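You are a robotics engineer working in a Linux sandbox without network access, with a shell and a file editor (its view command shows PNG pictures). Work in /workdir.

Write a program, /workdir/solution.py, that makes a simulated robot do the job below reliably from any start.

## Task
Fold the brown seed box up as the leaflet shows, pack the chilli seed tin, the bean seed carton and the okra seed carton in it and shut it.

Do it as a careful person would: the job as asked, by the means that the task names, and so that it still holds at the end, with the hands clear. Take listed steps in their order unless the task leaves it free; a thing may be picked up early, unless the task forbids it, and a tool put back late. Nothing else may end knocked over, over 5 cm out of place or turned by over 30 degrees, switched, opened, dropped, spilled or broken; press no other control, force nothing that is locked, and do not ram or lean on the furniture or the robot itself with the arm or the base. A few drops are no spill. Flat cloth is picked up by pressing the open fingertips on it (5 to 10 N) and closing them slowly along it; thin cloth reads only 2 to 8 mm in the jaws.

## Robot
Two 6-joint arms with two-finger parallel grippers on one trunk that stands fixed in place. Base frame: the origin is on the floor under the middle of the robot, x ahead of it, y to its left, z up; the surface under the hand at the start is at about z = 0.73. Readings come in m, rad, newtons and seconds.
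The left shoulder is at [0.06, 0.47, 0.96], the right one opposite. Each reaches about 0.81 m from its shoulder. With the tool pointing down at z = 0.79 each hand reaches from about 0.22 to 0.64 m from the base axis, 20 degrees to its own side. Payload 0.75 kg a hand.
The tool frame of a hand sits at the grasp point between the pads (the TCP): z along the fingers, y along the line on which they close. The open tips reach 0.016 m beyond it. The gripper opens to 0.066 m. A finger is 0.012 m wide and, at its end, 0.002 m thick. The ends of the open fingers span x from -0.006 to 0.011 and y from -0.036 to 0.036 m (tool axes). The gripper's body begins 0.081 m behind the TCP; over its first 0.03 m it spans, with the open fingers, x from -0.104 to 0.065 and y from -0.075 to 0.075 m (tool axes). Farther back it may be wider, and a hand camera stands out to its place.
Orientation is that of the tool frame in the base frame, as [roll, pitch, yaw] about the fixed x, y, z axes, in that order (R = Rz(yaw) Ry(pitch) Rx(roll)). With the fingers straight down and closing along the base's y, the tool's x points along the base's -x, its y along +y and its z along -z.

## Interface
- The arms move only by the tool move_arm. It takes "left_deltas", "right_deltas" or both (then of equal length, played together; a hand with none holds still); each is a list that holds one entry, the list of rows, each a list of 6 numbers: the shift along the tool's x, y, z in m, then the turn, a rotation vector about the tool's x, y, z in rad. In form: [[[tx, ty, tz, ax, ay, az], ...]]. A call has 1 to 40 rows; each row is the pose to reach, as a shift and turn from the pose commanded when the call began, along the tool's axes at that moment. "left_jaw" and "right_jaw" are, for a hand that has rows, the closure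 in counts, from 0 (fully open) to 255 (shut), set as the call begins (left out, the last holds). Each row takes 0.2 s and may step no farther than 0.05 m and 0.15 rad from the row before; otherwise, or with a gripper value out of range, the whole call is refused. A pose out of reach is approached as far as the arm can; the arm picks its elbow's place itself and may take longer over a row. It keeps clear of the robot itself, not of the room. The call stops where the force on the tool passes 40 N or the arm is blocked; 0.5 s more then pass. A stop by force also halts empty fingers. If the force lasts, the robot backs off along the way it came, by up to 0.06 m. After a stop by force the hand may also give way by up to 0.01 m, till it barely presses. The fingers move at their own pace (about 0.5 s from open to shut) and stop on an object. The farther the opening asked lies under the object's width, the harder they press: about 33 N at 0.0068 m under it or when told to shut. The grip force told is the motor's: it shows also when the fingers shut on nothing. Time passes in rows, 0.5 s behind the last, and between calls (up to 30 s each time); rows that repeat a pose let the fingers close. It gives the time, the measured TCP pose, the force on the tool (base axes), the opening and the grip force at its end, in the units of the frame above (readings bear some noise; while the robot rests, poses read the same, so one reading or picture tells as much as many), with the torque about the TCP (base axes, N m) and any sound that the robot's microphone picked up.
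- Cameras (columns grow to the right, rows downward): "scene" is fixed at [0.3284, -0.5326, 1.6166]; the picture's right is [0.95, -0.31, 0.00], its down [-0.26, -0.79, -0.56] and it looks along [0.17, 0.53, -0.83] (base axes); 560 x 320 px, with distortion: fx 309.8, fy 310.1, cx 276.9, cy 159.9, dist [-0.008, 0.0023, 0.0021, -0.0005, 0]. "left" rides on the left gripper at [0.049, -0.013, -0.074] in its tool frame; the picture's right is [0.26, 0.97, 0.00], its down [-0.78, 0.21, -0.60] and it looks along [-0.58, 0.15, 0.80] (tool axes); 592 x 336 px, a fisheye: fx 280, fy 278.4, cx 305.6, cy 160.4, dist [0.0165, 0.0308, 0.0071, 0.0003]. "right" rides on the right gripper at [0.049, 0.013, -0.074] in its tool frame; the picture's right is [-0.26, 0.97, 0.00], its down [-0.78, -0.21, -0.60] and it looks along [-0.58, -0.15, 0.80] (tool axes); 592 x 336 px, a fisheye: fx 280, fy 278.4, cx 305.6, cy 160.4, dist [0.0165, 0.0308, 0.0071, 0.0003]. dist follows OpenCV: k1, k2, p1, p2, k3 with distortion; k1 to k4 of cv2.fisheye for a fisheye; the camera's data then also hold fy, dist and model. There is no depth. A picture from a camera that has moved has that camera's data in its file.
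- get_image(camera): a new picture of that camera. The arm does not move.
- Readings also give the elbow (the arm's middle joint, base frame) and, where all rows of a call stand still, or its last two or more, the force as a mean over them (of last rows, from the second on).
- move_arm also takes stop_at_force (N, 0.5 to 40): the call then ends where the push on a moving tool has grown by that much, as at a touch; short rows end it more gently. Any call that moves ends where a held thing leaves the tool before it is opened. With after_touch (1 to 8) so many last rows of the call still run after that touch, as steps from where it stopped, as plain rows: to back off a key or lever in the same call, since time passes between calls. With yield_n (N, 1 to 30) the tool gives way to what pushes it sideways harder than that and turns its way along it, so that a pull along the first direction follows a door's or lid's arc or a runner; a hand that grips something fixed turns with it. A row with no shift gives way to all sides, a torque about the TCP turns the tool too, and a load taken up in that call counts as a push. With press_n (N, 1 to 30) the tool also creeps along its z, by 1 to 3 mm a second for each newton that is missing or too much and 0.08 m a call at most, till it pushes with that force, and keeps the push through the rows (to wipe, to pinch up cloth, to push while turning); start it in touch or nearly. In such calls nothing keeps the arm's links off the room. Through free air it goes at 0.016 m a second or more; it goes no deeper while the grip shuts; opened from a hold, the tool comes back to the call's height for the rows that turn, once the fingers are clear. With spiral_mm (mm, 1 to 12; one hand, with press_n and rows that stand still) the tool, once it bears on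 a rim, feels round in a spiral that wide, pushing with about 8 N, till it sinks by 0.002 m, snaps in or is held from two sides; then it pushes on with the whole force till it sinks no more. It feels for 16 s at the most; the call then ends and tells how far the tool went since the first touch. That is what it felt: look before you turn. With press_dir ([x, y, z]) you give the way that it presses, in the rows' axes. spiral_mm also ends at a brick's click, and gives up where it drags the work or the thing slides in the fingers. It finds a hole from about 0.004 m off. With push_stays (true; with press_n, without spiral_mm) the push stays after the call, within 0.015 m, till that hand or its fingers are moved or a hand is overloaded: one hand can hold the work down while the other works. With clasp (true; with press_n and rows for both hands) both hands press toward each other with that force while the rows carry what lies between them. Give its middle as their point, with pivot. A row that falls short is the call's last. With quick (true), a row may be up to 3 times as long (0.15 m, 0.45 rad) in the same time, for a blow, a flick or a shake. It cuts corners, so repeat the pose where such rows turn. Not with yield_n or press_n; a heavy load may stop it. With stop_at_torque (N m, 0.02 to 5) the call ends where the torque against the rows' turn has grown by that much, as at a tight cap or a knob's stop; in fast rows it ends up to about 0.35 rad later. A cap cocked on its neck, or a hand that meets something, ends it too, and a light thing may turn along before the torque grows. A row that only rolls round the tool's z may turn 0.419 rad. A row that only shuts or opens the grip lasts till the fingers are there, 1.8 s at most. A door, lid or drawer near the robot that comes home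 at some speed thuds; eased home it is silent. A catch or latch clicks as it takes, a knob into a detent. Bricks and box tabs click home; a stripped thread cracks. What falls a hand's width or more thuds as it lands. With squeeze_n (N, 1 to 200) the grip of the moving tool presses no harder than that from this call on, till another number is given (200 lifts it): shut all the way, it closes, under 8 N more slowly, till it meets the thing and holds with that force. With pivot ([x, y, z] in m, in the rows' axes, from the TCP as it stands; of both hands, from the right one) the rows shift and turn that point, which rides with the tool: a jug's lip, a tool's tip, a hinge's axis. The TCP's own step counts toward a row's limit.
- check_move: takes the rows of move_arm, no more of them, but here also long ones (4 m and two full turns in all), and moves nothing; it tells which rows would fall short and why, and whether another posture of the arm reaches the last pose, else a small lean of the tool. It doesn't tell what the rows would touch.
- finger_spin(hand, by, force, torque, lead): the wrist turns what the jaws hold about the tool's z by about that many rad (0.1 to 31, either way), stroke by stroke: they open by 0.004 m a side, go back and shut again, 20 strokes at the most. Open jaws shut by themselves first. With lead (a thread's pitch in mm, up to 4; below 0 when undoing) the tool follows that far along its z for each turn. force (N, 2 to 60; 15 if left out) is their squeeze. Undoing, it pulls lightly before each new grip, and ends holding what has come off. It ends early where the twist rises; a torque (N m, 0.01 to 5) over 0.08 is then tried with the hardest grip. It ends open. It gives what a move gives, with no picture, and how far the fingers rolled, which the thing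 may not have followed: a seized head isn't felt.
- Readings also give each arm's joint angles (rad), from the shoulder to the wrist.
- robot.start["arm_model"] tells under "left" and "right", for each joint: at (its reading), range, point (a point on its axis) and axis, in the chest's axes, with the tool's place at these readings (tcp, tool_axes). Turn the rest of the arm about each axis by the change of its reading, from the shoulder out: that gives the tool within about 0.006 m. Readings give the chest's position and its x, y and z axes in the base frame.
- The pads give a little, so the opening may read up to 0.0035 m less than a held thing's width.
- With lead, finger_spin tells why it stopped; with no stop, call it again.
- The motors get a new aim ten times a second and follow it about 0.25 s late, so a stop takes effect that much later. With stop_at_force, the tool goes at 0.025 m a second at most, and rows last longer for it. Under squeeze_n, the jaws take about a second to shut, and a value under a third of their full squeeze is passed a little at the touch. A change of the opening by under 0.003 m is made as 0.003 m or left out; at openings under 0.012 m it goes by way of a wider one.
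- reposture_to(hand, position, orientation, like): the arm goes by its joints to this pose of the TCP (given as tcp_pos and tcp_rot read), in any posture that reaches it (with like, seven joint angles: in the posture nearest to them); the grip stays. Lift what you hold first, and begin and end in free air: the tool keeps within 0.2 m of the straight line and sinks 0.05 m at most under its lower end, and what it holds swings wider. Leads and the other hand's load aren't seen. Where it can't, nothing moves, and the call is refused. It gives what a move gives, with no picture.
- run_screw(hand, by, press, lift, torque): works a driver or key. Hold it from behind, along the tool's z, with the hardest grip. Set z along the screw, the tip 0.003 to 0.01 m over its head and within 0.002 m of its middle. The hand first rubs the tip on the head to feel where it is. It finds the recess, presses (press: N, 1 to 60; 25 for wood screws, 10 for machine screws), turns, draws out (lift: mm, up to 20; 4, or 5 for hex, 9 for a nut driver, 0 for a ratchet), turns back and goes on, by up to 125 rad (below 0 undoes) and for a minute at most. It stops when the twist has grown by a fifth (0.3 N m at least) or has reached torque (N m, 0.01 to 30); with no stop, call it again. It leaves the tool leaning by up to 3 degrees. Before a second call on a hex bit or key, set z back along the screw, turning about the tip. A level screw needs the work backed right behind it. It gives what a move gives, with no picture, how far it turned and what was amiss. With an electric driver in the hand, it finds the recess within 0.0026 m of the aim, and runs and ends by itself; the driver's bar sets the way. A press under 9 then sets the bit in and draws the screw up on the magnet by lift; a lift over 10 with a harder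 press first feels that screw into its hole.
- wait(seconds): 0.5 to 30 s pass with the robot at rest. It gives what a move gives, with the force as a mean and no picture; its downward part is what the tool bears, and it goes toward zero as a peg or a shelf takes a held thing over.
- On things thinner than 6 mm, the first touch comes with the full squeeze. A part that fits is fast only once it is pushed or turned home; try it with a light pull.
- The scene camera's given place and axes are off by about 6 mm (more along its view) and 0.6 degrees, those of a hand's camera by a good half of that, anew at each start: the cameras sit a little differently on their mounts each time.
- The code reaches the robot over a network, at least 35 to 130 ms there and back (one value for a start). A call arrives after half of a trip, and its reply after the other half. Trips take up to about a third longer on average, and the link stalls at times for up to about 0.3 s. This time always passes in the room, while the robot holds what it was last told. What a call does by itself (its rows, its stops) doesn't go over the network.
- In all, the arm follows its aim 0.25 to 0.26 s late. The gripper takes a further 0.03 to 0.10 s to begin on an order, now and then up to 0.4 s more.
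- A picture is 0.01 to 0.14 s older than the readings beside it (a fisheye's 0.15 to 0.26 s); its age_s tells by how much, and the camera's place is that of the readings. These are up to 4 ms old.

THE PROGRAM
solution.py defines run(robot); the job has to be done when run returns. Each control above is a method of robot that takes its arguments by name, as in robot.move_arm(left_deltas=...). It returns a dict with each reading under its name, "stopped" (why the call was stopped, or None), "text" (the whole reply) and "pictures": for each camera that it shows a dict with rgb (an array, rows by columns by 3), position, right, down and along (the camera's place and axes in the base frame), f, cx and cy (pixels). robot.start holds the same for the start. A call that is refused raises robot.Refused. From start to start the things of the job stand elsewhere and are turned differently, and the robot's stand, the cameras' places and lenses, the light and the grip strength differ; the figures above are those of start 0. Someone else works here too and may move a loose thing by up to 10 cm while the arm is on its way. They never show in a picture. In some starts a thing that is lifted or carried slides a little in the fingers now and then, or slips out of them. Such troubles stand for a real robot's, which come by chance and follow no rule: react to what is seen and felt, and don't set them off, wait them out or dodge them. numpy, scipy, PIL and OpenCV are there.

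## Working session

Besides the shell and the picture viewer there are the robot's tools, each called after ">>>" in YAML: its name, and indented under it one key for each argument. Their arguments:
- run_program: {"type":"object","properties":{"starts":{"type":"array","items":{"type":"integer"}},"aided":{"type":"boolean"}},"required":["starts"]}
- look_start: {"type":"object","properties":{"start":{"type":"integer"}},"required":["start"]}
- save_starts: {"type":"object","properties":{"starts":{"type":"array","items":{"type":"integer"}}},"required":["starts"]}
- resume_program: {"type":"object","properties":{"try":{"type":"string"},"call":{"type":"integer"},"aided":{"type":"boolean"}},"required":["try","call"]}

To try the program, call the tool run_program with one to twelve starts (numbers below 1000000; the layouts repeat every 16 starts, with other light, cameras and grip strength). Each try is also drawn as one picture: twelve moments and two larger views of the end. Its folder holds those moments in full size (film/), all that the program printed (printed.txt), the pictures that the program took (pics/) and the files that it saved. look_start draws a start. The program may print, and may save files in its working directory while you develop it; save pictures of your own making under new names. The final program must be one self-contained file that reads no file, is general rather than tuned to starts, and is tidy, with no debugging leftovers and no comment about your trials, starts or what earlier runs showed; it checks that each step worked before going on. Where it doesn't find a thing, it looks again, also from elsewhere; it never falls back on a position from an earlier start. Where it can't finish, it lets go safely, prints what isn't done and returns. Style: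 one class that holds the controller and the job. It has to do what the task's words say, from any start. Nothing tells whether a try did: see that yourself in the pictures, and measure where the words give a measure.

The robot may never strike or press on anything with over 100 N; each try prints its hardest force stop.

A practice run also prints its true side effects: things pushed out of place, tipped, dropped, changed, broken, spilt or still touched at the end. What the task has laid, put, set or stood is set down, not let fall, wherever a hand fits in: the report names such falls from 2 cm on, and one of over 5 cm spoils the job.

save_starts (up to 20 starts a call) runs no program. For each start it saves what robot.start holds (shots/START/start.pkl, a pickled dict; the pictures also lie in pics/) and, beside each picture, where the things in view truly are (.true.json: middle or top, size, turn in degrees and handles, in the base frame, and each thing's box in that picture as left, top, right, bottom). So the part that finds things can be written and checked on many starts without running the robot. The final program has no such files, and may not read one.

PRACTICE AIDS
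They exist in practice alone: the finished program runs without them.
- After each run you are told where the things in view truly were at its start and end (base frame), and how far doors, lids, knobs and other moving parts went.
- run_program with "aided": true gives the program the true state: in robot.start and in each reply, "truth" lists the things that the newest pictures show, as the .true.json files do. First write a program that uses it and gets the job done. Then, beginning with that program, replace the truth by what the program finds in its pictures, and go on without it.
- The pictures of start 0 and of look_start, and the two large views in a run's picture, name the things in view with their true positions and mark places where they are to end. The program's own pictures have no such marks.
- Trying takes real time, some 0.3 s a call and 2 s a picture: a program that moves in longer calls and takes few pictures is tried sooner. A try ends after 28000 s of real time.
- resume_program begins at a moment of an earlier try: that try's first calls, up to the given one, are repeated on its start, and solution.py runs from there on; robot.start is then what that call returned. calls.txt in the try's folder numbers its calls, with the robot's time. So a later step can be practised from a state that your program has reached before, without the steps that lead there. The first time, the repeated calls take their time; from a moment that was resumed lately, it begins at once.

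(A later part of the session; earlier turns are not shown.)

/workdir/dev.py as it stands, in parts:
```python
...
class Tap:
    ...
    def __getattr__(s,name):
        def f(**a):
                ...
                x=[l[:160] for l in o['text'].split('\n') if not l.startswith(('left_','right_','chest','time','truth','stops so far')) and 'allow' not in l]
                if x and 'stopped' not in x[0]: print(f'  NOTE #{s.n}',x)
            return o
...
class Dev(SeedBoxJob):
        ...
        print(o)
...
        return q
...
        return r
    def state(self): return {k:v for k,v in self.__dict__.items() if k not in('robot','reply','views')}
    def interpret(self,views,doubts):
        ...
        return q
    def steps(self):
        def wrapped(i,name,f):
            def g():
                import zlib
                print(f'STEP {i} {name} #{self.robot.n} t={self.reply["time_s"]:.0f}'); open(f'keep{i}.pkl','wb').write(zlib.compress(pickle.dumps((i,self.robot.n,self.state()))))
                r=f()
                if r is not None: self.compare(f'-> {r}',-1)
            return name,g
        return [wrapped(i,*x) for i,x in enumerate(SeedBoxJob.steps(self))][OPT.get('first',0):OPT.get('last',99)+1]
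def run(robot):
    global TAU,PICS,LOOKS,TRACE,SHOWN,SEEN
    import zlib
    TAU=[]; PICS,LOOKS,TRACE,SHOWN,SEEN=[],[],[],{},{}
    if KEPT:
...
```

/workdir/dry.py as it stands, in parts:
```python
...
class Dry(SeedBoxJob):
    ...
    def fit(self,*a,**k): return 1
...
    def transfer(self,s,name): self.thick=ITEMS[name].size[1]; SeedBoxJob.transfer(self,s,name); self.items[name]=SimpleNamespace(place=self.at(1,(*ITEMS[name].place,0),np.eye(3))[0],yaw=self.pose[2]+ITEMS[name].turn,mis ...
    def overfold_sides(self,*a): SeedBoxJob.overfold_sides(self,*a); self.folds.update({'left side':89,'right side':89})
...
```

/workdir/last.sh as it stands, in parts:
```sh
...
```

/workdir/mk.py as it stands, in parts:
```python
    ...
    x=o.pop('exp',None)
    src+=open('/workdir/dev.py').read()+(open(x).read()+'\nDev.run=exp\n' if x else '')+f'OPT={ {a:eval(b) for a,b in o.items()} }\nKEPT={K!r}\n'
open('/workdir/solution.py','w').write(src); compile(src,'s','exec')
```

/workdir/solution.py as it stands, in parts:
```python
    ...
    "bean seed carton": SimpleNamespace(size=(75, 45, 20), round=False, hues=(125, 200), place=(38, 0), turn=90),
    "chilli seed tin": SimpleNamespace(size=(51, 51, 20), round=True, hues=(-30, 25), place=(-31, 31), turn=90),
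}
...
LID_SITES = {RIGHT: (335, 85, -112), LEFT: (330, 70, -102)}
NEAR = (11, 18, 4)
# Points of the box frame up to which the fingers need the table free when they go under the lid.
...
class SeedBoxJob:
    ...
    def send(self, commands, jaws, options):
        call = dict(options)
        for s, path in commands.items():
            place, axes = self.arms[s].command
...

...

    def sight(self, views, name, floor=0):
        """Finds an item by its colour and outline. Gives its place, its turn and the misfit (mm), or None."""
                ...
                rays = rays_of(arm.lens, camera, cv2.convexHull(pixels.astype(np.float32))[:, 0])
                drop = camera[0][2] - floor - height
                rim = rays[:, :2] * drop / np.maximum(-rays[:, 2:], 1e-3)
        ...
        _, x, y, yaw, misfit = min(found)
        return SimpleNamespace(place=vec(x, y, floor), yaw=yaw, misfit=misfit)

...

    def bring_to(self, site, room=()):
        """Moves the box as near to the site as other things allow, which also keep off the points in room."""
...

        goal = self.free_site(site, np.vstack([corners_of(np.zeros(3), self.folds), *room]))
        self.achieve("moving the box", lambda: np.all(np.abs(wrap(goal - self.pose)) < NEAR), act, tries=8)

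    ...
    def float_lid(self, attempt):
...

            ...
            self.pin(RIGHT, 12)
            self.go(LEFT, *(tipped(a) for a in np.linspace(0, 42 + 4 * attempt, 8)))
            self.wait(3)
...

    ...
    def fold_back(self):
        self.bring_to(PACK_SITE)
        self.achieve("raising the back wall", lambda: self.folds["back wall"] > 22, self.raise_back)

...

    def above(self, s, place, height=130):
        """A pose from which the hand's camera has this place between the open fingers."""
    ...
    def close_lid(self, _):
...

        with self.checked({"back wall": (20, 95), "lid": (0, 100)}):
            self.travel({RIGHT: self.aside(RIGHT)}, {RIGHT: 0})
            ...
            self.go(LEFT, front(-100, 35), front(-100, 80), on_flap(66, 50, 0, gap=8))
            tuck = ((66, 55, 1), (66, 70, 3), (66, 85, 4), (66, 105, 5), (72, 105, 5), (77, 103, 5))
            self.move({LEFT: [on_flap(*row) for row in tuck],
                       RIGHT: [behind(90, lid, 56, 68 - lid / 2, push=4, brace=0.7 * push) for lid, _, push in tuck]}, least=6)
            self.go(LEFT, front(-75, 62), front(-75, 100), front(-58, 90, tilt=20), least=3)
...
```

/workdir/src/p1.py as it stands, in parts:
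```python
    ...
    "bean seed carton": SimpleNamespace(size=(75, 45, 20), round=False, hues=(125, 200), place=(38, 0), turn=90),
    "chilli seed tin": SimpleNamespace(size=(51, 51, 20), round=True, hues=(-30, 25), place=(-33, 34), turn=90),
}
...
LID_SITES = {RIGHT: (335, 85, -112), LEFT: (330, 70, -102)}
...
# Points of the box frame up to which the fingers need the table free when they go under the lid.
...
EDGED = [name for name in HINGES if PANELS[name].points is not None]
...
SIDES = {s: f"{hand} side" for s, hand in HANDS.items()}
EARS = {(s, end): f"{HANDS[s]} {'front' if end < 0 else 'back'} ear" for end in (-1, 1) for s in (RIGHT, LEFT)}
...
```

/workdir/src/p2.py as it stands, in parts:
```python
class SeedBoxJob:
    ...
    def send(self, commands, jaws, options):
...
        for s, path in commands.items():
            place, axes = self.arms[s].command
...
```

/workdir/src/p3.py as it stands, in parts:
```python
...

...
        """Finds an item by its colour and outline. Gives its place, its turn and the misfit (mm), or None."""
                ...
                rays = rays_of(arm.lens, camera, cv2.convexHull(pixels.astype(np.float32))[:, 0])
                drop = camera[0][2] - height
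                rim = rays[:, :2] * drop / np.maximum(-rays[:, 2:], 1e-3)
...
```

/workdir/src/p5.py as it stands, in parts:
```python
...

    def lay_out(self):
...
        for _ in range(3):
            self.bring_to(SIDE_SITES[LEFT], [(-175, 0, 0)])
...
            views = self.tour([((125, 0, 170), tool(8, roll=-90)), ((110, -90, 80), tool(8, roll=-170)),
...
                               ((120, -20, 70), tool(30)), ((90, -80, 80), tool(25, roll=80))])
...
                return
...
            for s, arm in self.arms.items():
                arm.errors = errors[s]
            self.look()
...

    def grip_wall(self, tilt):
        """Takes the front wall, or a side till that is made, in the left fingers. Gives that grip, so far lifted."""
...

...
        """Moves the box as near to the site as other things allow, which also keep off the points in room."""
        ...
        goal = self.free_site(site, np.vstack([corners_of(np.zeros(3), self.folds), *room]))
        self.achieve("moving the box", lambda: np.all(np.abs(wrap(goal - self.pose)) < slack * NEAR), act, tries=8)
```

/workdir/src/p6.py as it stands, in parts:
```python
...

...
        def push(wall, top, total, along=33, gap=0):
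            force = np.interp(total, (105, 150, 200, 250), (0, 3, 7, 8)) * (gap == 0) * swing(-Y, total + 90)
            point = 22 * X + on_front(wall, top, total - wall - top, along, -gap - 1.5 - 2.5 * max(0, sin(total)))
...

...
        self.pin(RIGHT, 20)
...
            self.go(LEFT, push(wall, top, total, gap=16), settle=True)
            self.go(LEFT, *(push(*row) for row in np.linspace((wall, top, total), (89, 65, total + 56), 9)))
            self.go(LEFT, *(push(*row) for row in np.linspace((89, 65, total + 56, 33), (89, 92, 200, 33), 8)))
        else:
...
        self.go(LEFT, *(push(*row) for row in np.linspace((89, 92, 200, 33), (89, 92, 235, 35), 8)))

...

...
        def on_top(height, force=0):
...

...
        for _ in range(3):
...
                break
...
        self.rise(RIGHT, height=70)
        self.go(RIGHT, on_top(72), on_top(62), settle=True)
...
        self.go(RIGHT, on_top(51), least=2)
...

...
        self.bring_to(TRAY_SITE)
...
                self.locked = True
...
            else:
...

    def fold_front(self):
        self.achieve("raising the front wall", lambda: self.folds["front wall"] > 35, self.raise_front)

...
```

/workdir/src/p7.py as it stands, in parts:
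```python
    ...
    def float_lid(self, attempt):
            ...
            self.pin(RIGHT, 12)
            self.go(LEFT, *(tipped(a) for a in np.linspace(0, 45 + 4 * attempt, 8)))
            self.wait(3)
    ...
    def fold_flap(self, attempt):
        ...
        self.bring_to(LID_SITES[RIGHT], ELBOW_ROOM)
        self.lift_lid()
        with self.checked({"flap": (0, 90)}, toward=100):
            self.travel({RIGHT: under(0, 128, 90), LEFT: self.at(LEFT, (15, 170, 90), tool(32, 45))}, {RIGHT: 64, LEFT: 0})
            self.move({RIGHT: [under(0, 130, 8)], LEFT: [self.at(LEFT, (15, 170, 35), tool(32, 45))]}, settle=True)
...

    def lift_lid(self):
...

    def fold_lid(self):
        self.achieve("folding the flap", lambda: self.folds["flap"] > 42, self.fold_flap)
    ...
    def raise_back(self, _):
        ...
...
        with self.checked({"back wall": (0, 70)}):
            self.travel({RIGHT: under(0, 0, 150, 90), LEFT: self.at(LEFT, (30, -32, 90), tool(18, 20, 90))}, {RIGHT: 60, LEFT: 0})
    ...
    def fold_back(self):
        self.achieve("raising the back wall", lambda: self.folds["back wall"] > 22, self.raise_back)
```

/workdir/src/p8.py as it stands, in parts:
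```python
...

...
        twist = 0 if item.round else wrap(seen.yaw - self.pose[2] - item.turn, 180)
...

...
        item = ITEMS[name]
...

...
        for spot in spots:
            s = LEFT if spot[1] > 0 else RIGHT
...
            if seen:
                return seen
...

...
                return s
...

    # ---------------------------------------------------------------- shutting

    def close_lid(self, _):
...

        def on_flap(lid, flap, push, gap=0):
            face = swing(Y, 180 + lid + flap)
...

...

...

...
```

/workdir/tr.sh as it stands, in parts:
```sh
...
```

```bash
cd /workdir; cat > e1.py <<'E'
from ed import *
sub('''        call = dict(options)
''','''        call = {"squeeze_n": 200, **options} if 0 in jaws.values() else dict(options)
''')
method('''
    def roll_front(self):
        """Rolls the inner wall over the ears and down with one finger, while the other hand pins the floor."""
        def push(wall, top, total, along=33, gap=0):
            force = np.interp(total, (105, 150, 200, 250), (0, 3, 7, 8)) * (gap == 0) * swing(-Y, total + 90)
            point = 22 * X + on_front(wall, top, total - wall - top, along, -gap - 1.5 - 2.5 * max(0, sin(total)))
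            return self.finger(LEFT, point, tool(14, roll=90), -48, force)

        wall, top, inner = (self.folds[name] for name in FRONT)
        total = wall + top + inner
        self.travel({LEFT: self.astride(125, -135), RIGHT: self.at(RIGHT, (46, 18, 85), tool(18))}, {LEFT: 48, RIGHT: 0})
        self.pin(RIGHT, 20)
        if inner < 35:
            self.go(LEFT, push(wall, top, total, gap=16), settle=True)
            self.go(LEFT, *(push(*row) for row in np.linspace((wall, top, total), (89, 65, total + 56), 9)))
            self.go(LEFT, *(push(*row) for row in np.linspace((89, 65, total + 56, 33), (89, 92, 200, 33), 8)))
        else:
            self.go(LEFT, self.astride(100, -74), self.astride(38, -74), jaws=OPEN, settle=True)
            self.go(LEFT, self.astride(44, -40), step=5)
            self.go(LEFT, self.astride(75, -40), self.astride(75, -62), jaws=48)
        self.go(LEFT, *(push(*row) for row in np.linspace((89, 92, 200, 33), (89, 92, 235, 35), 8)))

    def astride(self, height, y=-68, force=0):
        """A pose of the left hand with a finger on either side of the front wall."""
        return self.at(LEFT, (22, y, height), tool(14, roll=90), force)

    def seat_tabs(self):
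        """Squeezes the double wall at its foot and presses on its top till the tabs click into the floor."""
        def on_top(height, force=0):
            return self.at(RIGHT, (50, -62, height), tool(26), force)

        self.move({LEFT: [self.astride(19)], RIGHT: [(*self.arms[RIGHT].aim[:2], -8 * Z)]}, {LEFT: 28}, least=3)
        for _ in range(3):
            self.go(LEFT, self.astride(11, force=5), jaws=28, least=4)
            self.go(LEFT, self.astride(11), jaws=0, least=5)
            if self.width(LEFT) < 12:
                break
        self.folds.update(zip(FRONT, (90, 82, 98)))
        self.rise(RIGHT, height=70)
        self.go(RIGHT, on_top(72), on_top(62), settle=True)
        self.go(LEFT, self.astride(11), jaws=0, least=3, squeeze_n=10)
        self.go(RIGHT, on_top(51), least=2)
        for force in (13, 18, 22):
            self.move({RIGHT: [on_top(51, force)], LEFT: [self.astride(9, force=force - 3)]}, least=5, hold=15)
            if self.clicks:
                break
        self.rise(RIGHT)
        self.rise(LEFT, jaws=24)
''')
sub('''    def fold_front(self):
        self.achieve("raising the front wall", lambda: self.folds["front wall"] > 35, self.raise_front)

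    def fold_top(self):
        self.achieve("creasing the wall top", lambda: self.folds["wall top"] > 30, self.crease_wall_top, tries=1)

    def lock_front(self):
        self.achieve("locking the front wall", lambda: self.clicks >= 2, self.roll_front, tries=1)
        self.locked = True
''','''    def lock_front(self, _):
        self.bring_to(TRAY_SITE)
        doubts, self.clicks = dict(zip(FRONT, ((36, 64), (40, 64), (0, 80)))), 0
        with self.checked(doubts):
            self.roll_front()
            self.seat_tabs()
            if self.clicks:
                self.locked = True
                doubts.clear()
                self.folds.update(dict.fromkeys([*SIDES.values(), EARS[LEFT, -1], EARS[RIGHT, -1]], 90))
                self.creased = [EARS[LEFT, 1], EARS[RIGHT, 1]]
            else:
                self.folds.update(zip(FRONT, (52, 54, 58)))

    def fold_front(self):
        self.achieve("raising the front wall", lambda: self.folds["front wall"] > 35, self.raise_front)

    def fold_inner_wall(self):
        self.achieve("creasing the wall top", lambda: self.folds["wall top"] > 35, self.crease_wall_top)
        self.achieve("locking the front wall", lambda: self.locked, self.lock_front)

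''')
sub("SIDES = {s:",'FRONT = ("front wall", "wall top", "inner wall")\nSIDES = {s:')
method('''
    def lift_lid(self):
        self.achieve("creasing the lid", lambda: self.folds["lid"] > 6, self.float_lid)
''')
sub("42 + 4 * attempt","45 + 4 * attempt")
sub("place=(-31, 31)","place=(-33, 34)")
t=open('src/p8.py').read(); i=t.index('    def above('); k=t.index('    # ---------------------------------------------------------------- shutting')
t=t[:i]+'''    def grasp(self, s, name, height, back=0):
        """The pose in which a hand takes an item where it was seen; moved back, it shows it to the camera."""
        item, seen = ITEMS[name], self.items[name]
        twist = 0 if item.round else wrap(seen.yaw - self.pose[2] - item.turn, 180)
        axes = rot(Z * twist) @ self.berth(s, name, 0)[1]
        return seen.place + height * Z + axes @ (20 * (back > 0), 0, -back), axes, np.zeros(3)

    def berth(self, s, name, height, outside=False):
        """The pose in which a hand holds an item over its place in the box, or abreast of that outside it."""
        item = ITEMS[name]
        return self.at(s, (175 if outside else s * item.place[0], item.place[1], height),
                       tool(0) if item.turn else tool(18, roll=-90))

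    def seek(self, name):
        """Looks for an item over the whole table, beginning where it was last seen."""
        spots = [vec(x, y, 0) for y in (-280, 300, -90, 90, -440, 440) for x in (340, 500)]
        if self.items[name]:
            spots.sort(key=lambda spot: np.linalg.norm(spot - self.items[name].place))
        for spot in spots:
            s = LEFT if spot[1] > 0 else RIGHT
            axes = self.at(s, spot, tool(14, roll=-90), pose=vec(0, 0, -90))[1]
            self.travel({-s: self.aside(-s)})
            seen = self.sight(self.photograph({s: (spot + axes @ (110, 0, -250), axes, np.zeros(3))}), name)
            if seen:
                return seen
        raise RuntimeError(f"the {name} is nowhere to be seen")

    def close_in(self, name):
        """Nears an item, look by look, till it lies just before the fingers. Gives the hand."""
        s, near = None, False
        for _ in range(7):
            before = self.items[name] = self.items[name] or self.seek(name)
            if s is None or s * before.place[1] > 60:
                s = LEFT if before.place[1] > self.pose[1] else RIGHT
                self.travel({hand: self.aside(hand) for hand in HANDS})
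            views = self.photograph({s: self.grasp(s, name, 6, 60 if near else 130)})
            seen = self.items[name] = self.sight(views, name) or self.seek(name)
            shift = np.linalg.norm(seen.place - before.place)
            if near and shift < 10:
                return s
            near = shift < 30
        raise RuntimeError(f"the {name} could not be made out")

    def transfer(self, s, name):
        """Picks an item up, carries it low and sets it down at its place in the box."""
        def held():
            return abs(self.width(s) - width + 1) < 4

        width = ITEMS[name].size[1]
        inside = clearance(self.pose, PANELS["floor"].corners, self.items[name].place[None]) < 0
        way = [self.grasp(s, name, 6), self.grasp(s, name, 34)]
        if not inside:
            way += [self.berth(s, name, 34, True), self.berth(s, name, 68, True), self.berth(s, name, 68)]
        self.go(s, self.grasp(s, name, 60), way[1], jaws=min(width + (12 if inside else 26), OPEN), settle=True)
        self.go(s, way[0], least=3)
        self.go(s, way[0], jaws=0, least=8, squeeze_n=6)
        if not held():
            raise RuntimeError(f"the {name} is not in the fingers")
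        try:
            self.go(s, *way[1:], self.berth(s, name, 34), self.berth(s, name, 26), step=20, least=2, settle=True)
        except RuntimeError:
            if held():
                self.go(s, self.grasp(s, name, max(self.arms[s].aim[0][2], 6)), way[0])
            raise
        self.go(s, self.berth(s, name, 8), least=3)
        self.go(s, self.berth(s, name, 8), jaws=width + 7, least=5)
        self.go(s, self.berth(s, name, 100))

    def stowed(self, name):
        """Whether the item was last seen lying at its place in the box."""
        item, seen = ITEMS[name], self.items[name]
        if not seen:
            return False
        twist = 0 if item.round else wrap(seen.yaw - self.pose[2] - item.turn, 180)
        return np.linalg.norm(seen.place - self.berth(RIGHT, name, 0)[0]) + abs(twist) / 3 < 15

    def pack(self, name):
        def act(_):
            with self.checked():
                s = self.close_in(name)
                if not self.stowed(name):
                    self.transfer(s, name)
            if not self.stowed(name):
                self.items[name] = self.sight(self.views, name) or self.seek(name)

        self.bring_to(PACK_SITE, slack=2)
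        self.achieve(f"packing the {name}", partial(self.stowed, name), act, tries=6)

'''+t[k:]
open('src/p8.py','w').write(t)
sub("def bring_to(self, site, room=()):","def bring_to(self, site, room=(), slack=1):")
sub("< NEAR), act, tries=8)","< slack * NEAR), act, tries=8)")
sub("NEAR = (11, 18, 4)","NEAR = np.array([11, 18, 4])")
sub("def sight(self, views, name, floor=0):","def sight(self, views, name):"); sub("camera[0][2] - floor - height","camera[0][2] - height"); sub("vec(x, y, floor)","vec(x, y, 0)")
sub('''        def on_flap(lid, flap, push, gap=0):
            face = swing(Y, 180 + lid + flap)
            point = on_lid(90, lid, 133) + 24 * swing(Y, 90 + lid + flap) - (1.5 + gap + 4.9 * abs(sin(45 + lid + flap))) * face
''','''        def on_flap(lid, flap, push, gap=0):
            face = swing(Y, 180 + lid + flap)
            point = on_lid(90, lid, 133) + np.interp(lid, (76, 81), (24, 15)) * swing(Y, 90 + lid + flap)
            point -= (1.5 + gap + 4.9 * abs(sin(45 + lid + flap))) * face
''')
sub("(77, 103, 5))","(77, 103, 5), (81, 98, 4))"); sub("68 - lid / 2, push=4,","68 - lid / 2, push=4 + (lid - 66) / 4,")
sub('''        with self.checked({"back wall": (20, 95), "lid": (0, 100)}):''','''        self.bring_to(SHUT_SITE, slack=2)
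        with self.checked({"lid": (0, 96), "back wall": (20, 92)}):''')
method('''
    def is_shut(self):
        hidden = not any(self.sight(self.views, name) for name in ITEMS)
        return hidden and self.folds["back wall"] + self.folds["lid"] > 174

    def shut(self):
        self.achieve("shutting the lid", self.is_shut, self.close_lid)
'''.replace("def is_shut","def shut",1))
sub('''    def shut(self):
        hidden''','''    def is_shut(self):
        hidden''')
method('''
    def steps(self):
        return [("finding the things", self.survey),
                ("laying the blank out", self.lay_out),
                ("folding the sides", self.fold_sides),
                ("folding the ears", self.fold_ears),
                ("folding the front wall", self.fold_front),
                ("locking the inner wall", self.fold_inner_wall),
                ("folding the flap and the wings", self.fold_lid),
                ("folding the back wall", self.fold_back),
                *((f"packing the {name}", partial(self.pack, name)) for name in ITEMS),
                ("shutting the box", self.shut)]
''')
method('''
    def lay_out(self):
        """Brings the blank between the hands and learns the arms' errors closely from near views of it."""
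        for _ in range(3):
            self.bring_to(SIDE_SITES[LEFT], [(-175, 0, 0)])
            pose, errors = self.pose, {s: arm.errors for s, arm in self.arms.items()}
            views = self.tour([((125, 0, 170), tool(8, roll=-90)), ((110, -90, 80), tool(8, roll=-170)),
                               ((140, 30, 70), tool(22, roll=-80)), ((105, 140, 70), tool(35, 15, roll=-30)),
                               ((120, -20, 70), tool(30)), ((90, -80, 80), tool(25, roll=80))])
            if self.fit(views, (18, 10, 5, 3, 3), calibrate=True) > 0.75:
                return
            self.pose = pose
            for s, arm in self.arms.items():
                arm.errors = errors[s]
            self.look()
        raise RuntimeError("the views of the blank do not agree")
''')
method('''    def calibrate(self): DELETE''')
sub('''        self.bring_to(PACK_SITE)
        self.achieve("raising the back''','''        self.achieve("raising the back''')
sub('''        with self.checked({"back wall": (0, 70)}):''','''        self.lift_lid()
        self.bring_to(PACK_SITE, ELBOW_ROOM[1:2])
        with self.checked({"back wall": (0, 70)}):''')
E
python3 e1.py; python3 - <<'E'
t=open('/workdir/dry.py').read()
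t=t.replace("def sight(self,views,name,floor=0): self.thick=ITEMS[name].size[1]; return self.items.get(name) or SimpleNamespace(place=self.at(1,(*ITEMS[name].place,3),np.eye(3))[0],yaw=self.pose[2]+ITEMS[name].turn,misfit=1)",
"""def sight(self,views,name): return self.items[name] if self.folds['lid']<80 else None
    def transfer(self,s,name): self.thick=ITEMS[name].size[1]; SeedBoxJob.transfer(self,s,name); self.items[name]=SimpleNamespace(place=self.at(1,(*ITEMS[name].place,0),np.eye(3))[0],yaw=self.pose[2]+ITEMS[name].turn,misfit=1)""")
open('/workdir/dry.py','w').write(t)
t=open('/workdir/dev.py').read()
t=t.replace("    def state(self):","""    def fit(self,views,reaches,*a,**k):
        q=SeedBoxJob.fit(self,views,reaches,*a,**k)
        if k.get('calibrate'): self.compare(f'cal q{q:.2f}',-1)
        return q
    def sight(self,views,name):
        r=SeedBoxJob.sight(self,views,name); t=self.robot.T.get(name)
        o='none' if not r else f'{r.place[:2].round()} {r.yaw:.0f} m{r.misfit:.1f}'+(f" err {(r.place[:2]-np.array(t['centre'][:2])*1e3).round()} {0 if ITEMS[name].round else wrap(r.yaw-t['yaw'],180):.0f}" if t else '')
        if views: TRACE.append(f'#{self.robot.n} sight {name[:4]} pic{views[0].id} {o}')
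        return r
    def state(self):""")
t=t.replace("print(f'  NOTE #{s.n}',x)","print(f'  NOTE #{s.n}',x)")
open('/workdir/dev.py','w').write(t)
E
python3 dry.py 0; cat > x.py <<'E'
def exp(self):
    self.locked=True; self.creased=[n for n in self.creased if 'front' not in n and n not in FRONT and 'side' not in n]; self.folds.update(zip(FRONT,(90,82,98))); self.folds.update({EARS[1,-1]:90,EARS[-1,-1]:90})
    self.items={n:None for n in ITEMS}
    mv=self.move
    def sab(paths,*a,**k):
        if len(paths)==2 and len(paths[LEFT])==7: paths={s:p[:N] for s,p in paths.items()}
        if len(paths)==2 and len(paths[LEFT])==3: return
        mv(paths,*a,**k)
    for N in (2,7,None):
        self.move=sab if N else mv
        self.close_lid(0); print('shut?',self.is_shut())
E
python3 mk.py keep=runs/068_start208/keep14.pkl exp=x.py
```

```text
LAYOUT 0
    [479.22  34.35 167.83] 0
finding the things t=0 n=0 pics=0 [479.22  34.35 167.83]
   slid [389.22  44.35 227.24] goal [ 385.   45. -108.] clear [14. 25.] 14.0
   slid [385.  45. 252.] goal [ 385.   45. -108.] clear [25. 25.] 25.0
laying the blank out t=64 n=22 pics=16 [385.  45. 252.]
folding the sides t=247 n=78 pics=30 [ 378.   28. -105.]
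folding the ears t=385 n=122 pics=38 [ 378.   28. -105.]
folding the front wall t=429 n=137 pics=40 [ 378.   28. -105.]
    seat_tabs:1122 l:mount:iw
    seat_tabs:1123 l:mount:iw
    seat_tabs:1136 GAP23
    look:773 GAP7
locking the inner wall t=519 n=167 pics=44 [ 378.   28. -105.]
    float_lid:1173 l:far580
folding the flap and the wings t=705 n=218 pics=56 [ 330.   70. -102.]
folding the back wall t=770 n=236 pics=60 [ 360.   20. -102.]
packing the okra seed carton t=798 n=247 pics=64 [ 360.   20. -102.]
packing the bean seed carton t=854 n=265 pics=70 [ 335.  -60. -102.]
Letting go, as the left hand cannot reach [445.   4.  68.].
Letting go, as the left hand cannot reach [445.   4.  68.].
Letting go, as the left hand cannot reach [445.   4.  68.].
Letting go, as the left hand cannot reach [445.   4.  68.].
Letting go, as the left hand cannot reach [445.   4.  68.].
Letting go, as the left hand cannot reach [445.   4.  68.].
FAIL packing the chilli seed tin packing the chilli seed tin did not work
resume runs/068_start208 call 422
```

>>> resume_program:
  try: "068_start208"
  call: 422
  aided: true

```text
start 208: the program crashed; ended at 1134 s after 31 calls; force stops 0; side effects: none; picture: runs/071_start208/film.png
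truly, at the start (base frame, m): brown seed box middle [0.479, 0.034, 0.731], turned 168.0 degrees; chilli seed tin middle [0.459, 0.316, 0.74], turned -100.0 degrees; brown seed box inside top [0.479, 0.033, 0.733], turned 168.0 degrees; bean seed carton middle [0.403, -0.334, 0.74], turned -70.0 degrees; okra seed carton middle [0.498, -0.309, 0.74], turned -76.0 degrees; brown seed box right front ear middle [0.387, 0.154, 0.731], turned to -0.0 degrees (shut 90.0, open 0.0); brown seed box right side middle [0.366, 0.059, 0.731], turned to 0.0 degrees (shut 90.0, open 0.0); brown seed box wall top middle [0.505, 0.155, 0.731], turned to -0.0 degrees (shut 90.0, open 0.0); brown seed box front wall middle [0.499, 0.128, 0.731], turned to -0.0 degrees (shut 90.0, open 0.0); brown seed box inner wall middle [0.511, 0.181, 0.731], turned to 0.0 degrees (shut 90.0, open 0.0); brown seed box right lid wing middle [0.337, -0.128, 0.731], turned to 0.0 degrees (shut 90.0, open 0.0); brown seed box lid middle [0.44, -0.148, 0.731], turned to -0.0 degrees (shut 90.0, open 0.0); brown seed box lid flap middle [0.422, -0.232, 0.731], turned to -0.0 degrees (shut 90.0, open 0.0); brown seed box back wall middle [0.459, -0.059, 0.731], turned to -0.0 degrees (shut 90.0, open 0.0); brown seed box right back ear middle [0.346, -0.034, 0.731], turned to 0.0 degrees (shut 90.0, open 0.0); brown seed box left lid wing middle [0.542, -0.173, 0.731], turned to 0.0 degrees (shut 90.0, open 0.0)
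truly, at the end (base frame, m): brown seed box middle [0.397, 0.078, 0.731], turned 179.0 degrees; chilli seed tin middle [0.426, 0.047, 0.743], turned -180.0 degrees; brown seed box inside top [0.397, 0.077, 0.733], turned 179.0 degrees; bean seed carton middle [0.357, 0.083, 0.743], turned -92.0 degrees; okra seed carton middle [0.434, 0.098, 0.743], turned 178.0 degrees; brown seed box lid flap middle [0.395, -0.018, 0.913], turned to 47.9 degrees (shut 90.0, open 0.0); brown seed box right lid wing middle [0.308, -0.009, 0.837], turned to 87.7 degrees (shut 90.0, open 0.0); brown seed box lid middle [0.395, -0.029, 0.833], turned to 40.4 degrees (shut 90.0, open 0.0); brown seed box left lid wing middle [0.483, -0.012, 0.837], turned to 87.8 degrees (shut 90.0, open 0.0); brown seed box wall top middle [0.398, 0.147, 0.78], turned to 79.2 degrees (shut 90.0, open 0.0); brown seed box inner wall middle [0.398, 0.143, 0.757], turned to 99.8 degrees (shut 90.0, open 0.0); brown seed box front wall middle [0.398, 0.15, 0.756], turned to 89.5 degrees (shut 90.0, open 0.0); brown seed box right back ear middle [0.331, 0.01, 0.756], turned to 86.6 degrees (shut 90.0, open 0.0); brown seed box right front ear middle [0.336, 0.148, 0.756], turned to 89.6 degrees (shut 90.0, open 0.0); brown seed box back wall middle [0.396, -0.01, 0.749], turned to 47.1 degrees (shut 90.0, open 0.0); brown seed box right side middle [0.306, 0.08, 0.756], turned to 89.8 degrees (shut 90.0, open 0.0)
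truly, parts that move: brown seed box right front ear turns from 90 (shut) to 0 (open) degrees: -0 at the start, -0 to 89.6 on the way, 89.6 at the end; brown seed box right side turns from 90 (shut) to 0 (open) degrees: 0 at the start, 0 to 89.8 on the way, 89.8 at the end; brown seed box wall top turns from 90 (shut) to 0 (open) degrees: -0 at the start, -0 to 79.9 on the way, 79.2 at the end; brown seed box front wall turns from 90 (shut) to 0 (open) degrees: -0 at the start, -0 to 90 on the way, 89.5 at the end; brown seed box inner wall turns from 90 (shut) to 0 (open) degrees: 0 at the start, 0 to 100.9 on the way, 99.8 at the end; brown seed box right lid wing turns from 90 (shut) to 0 (open) degrees: 0 at the start, 0 to 87.7 on the way, 87.7 at the end; brown seed box lid turns from 90 (shut) to 0 (open) degrees: -0 at the start, -0 to 74.7 on the way, 40.4 at the end; brown seed box lid flap turns from 90 (shut) to 0 (open) degrees: -0 at the start, -0 to 63.4 on the way, 47.9 at the end
Traceback (most recent call last):
  File "solution.py", line 1515, in run
    pickle.dump(dict(tau=TAU,pics=PICS,looks=LOOKS,state=j.state()),open('log.pkl','wb'))
    ~~~~~~~~~~~^^^^^^^^^^^^^^^^^^^^^^^^^^^^^^^^^^^^^^^^^^^^^^^^^^^^^^^^^^^^^^^^^^^^^^^^^^
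AttributeError: Can't get local object 'exp.<locals>.sab'
```

```bash
cd /workdir; sh last.sh; sh tr.sh 071 441 | grep "=" | grep close_lid
```

```text
== runs/071_start208
  look0 q0.86 #432 [ 395.1   79.7 -181.1] err [-1.9  0.7 -0.1] fw=90(90) wt=82(79) iw=98(100) bw=31(30) l=15(16) f=46(48) ls=90 lfe=90 lbe=85(85) lw=87(87) rs=91(90) rfe=90 rbe=84(85) rw=83(84)
  look1 q0.44 #450 [ 395.7   79.  -181.1] err [-1.3  1.  -0.1] bw=92(47)! l=86(40)! f=88(48)! rw=83(88)
  look2 q0.44 #450 [ 395.7   79.  -181.1] err [-1.3  1.  -0.1] bw=92(47)! l=86(40)! f=88(48)! rw=83(88)
  look3 q0.50 #453 [ 396.2   79.1 -181. ] err [-0.8  1.1  0. ] bw=92(47)! l=86(40)! f=88(48)! rw=83(88)
  look4 q0.50 #453 [ 396.2   79.1 -181. ] err [-0.8  1.1  0. ] bw=92(47)! l=86(40)! f=88(48)! rw=83(88)
Traceback (most recent call last):
  File "solution.py", line 1368, in close_lid
    with self.checked({"lid": (0, 96), "back wall": (20, 92)}):
         ~~~~~~~~~~~~^^^^^^^^^^^^^^^^^^^^^^^^^^^^^^^^^^^^^^^^^
  File "solution.py", line 822, in checked
    self.look(doubts, toward)
    ~~~~~~~~~^^^^^^^^^^^^^^^^
  File "solution.py", line 781, in look
    raise RuntimeError("the box could not be made out")
RuntimeError: the box could not be made out
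END 453 1133.8 fw=90 wt=79 iw=100 bw=47 l=40 f=48 ls=90 lbe=87 lw=88 rs=90 rfe=90 rbe=87 rw=88
```

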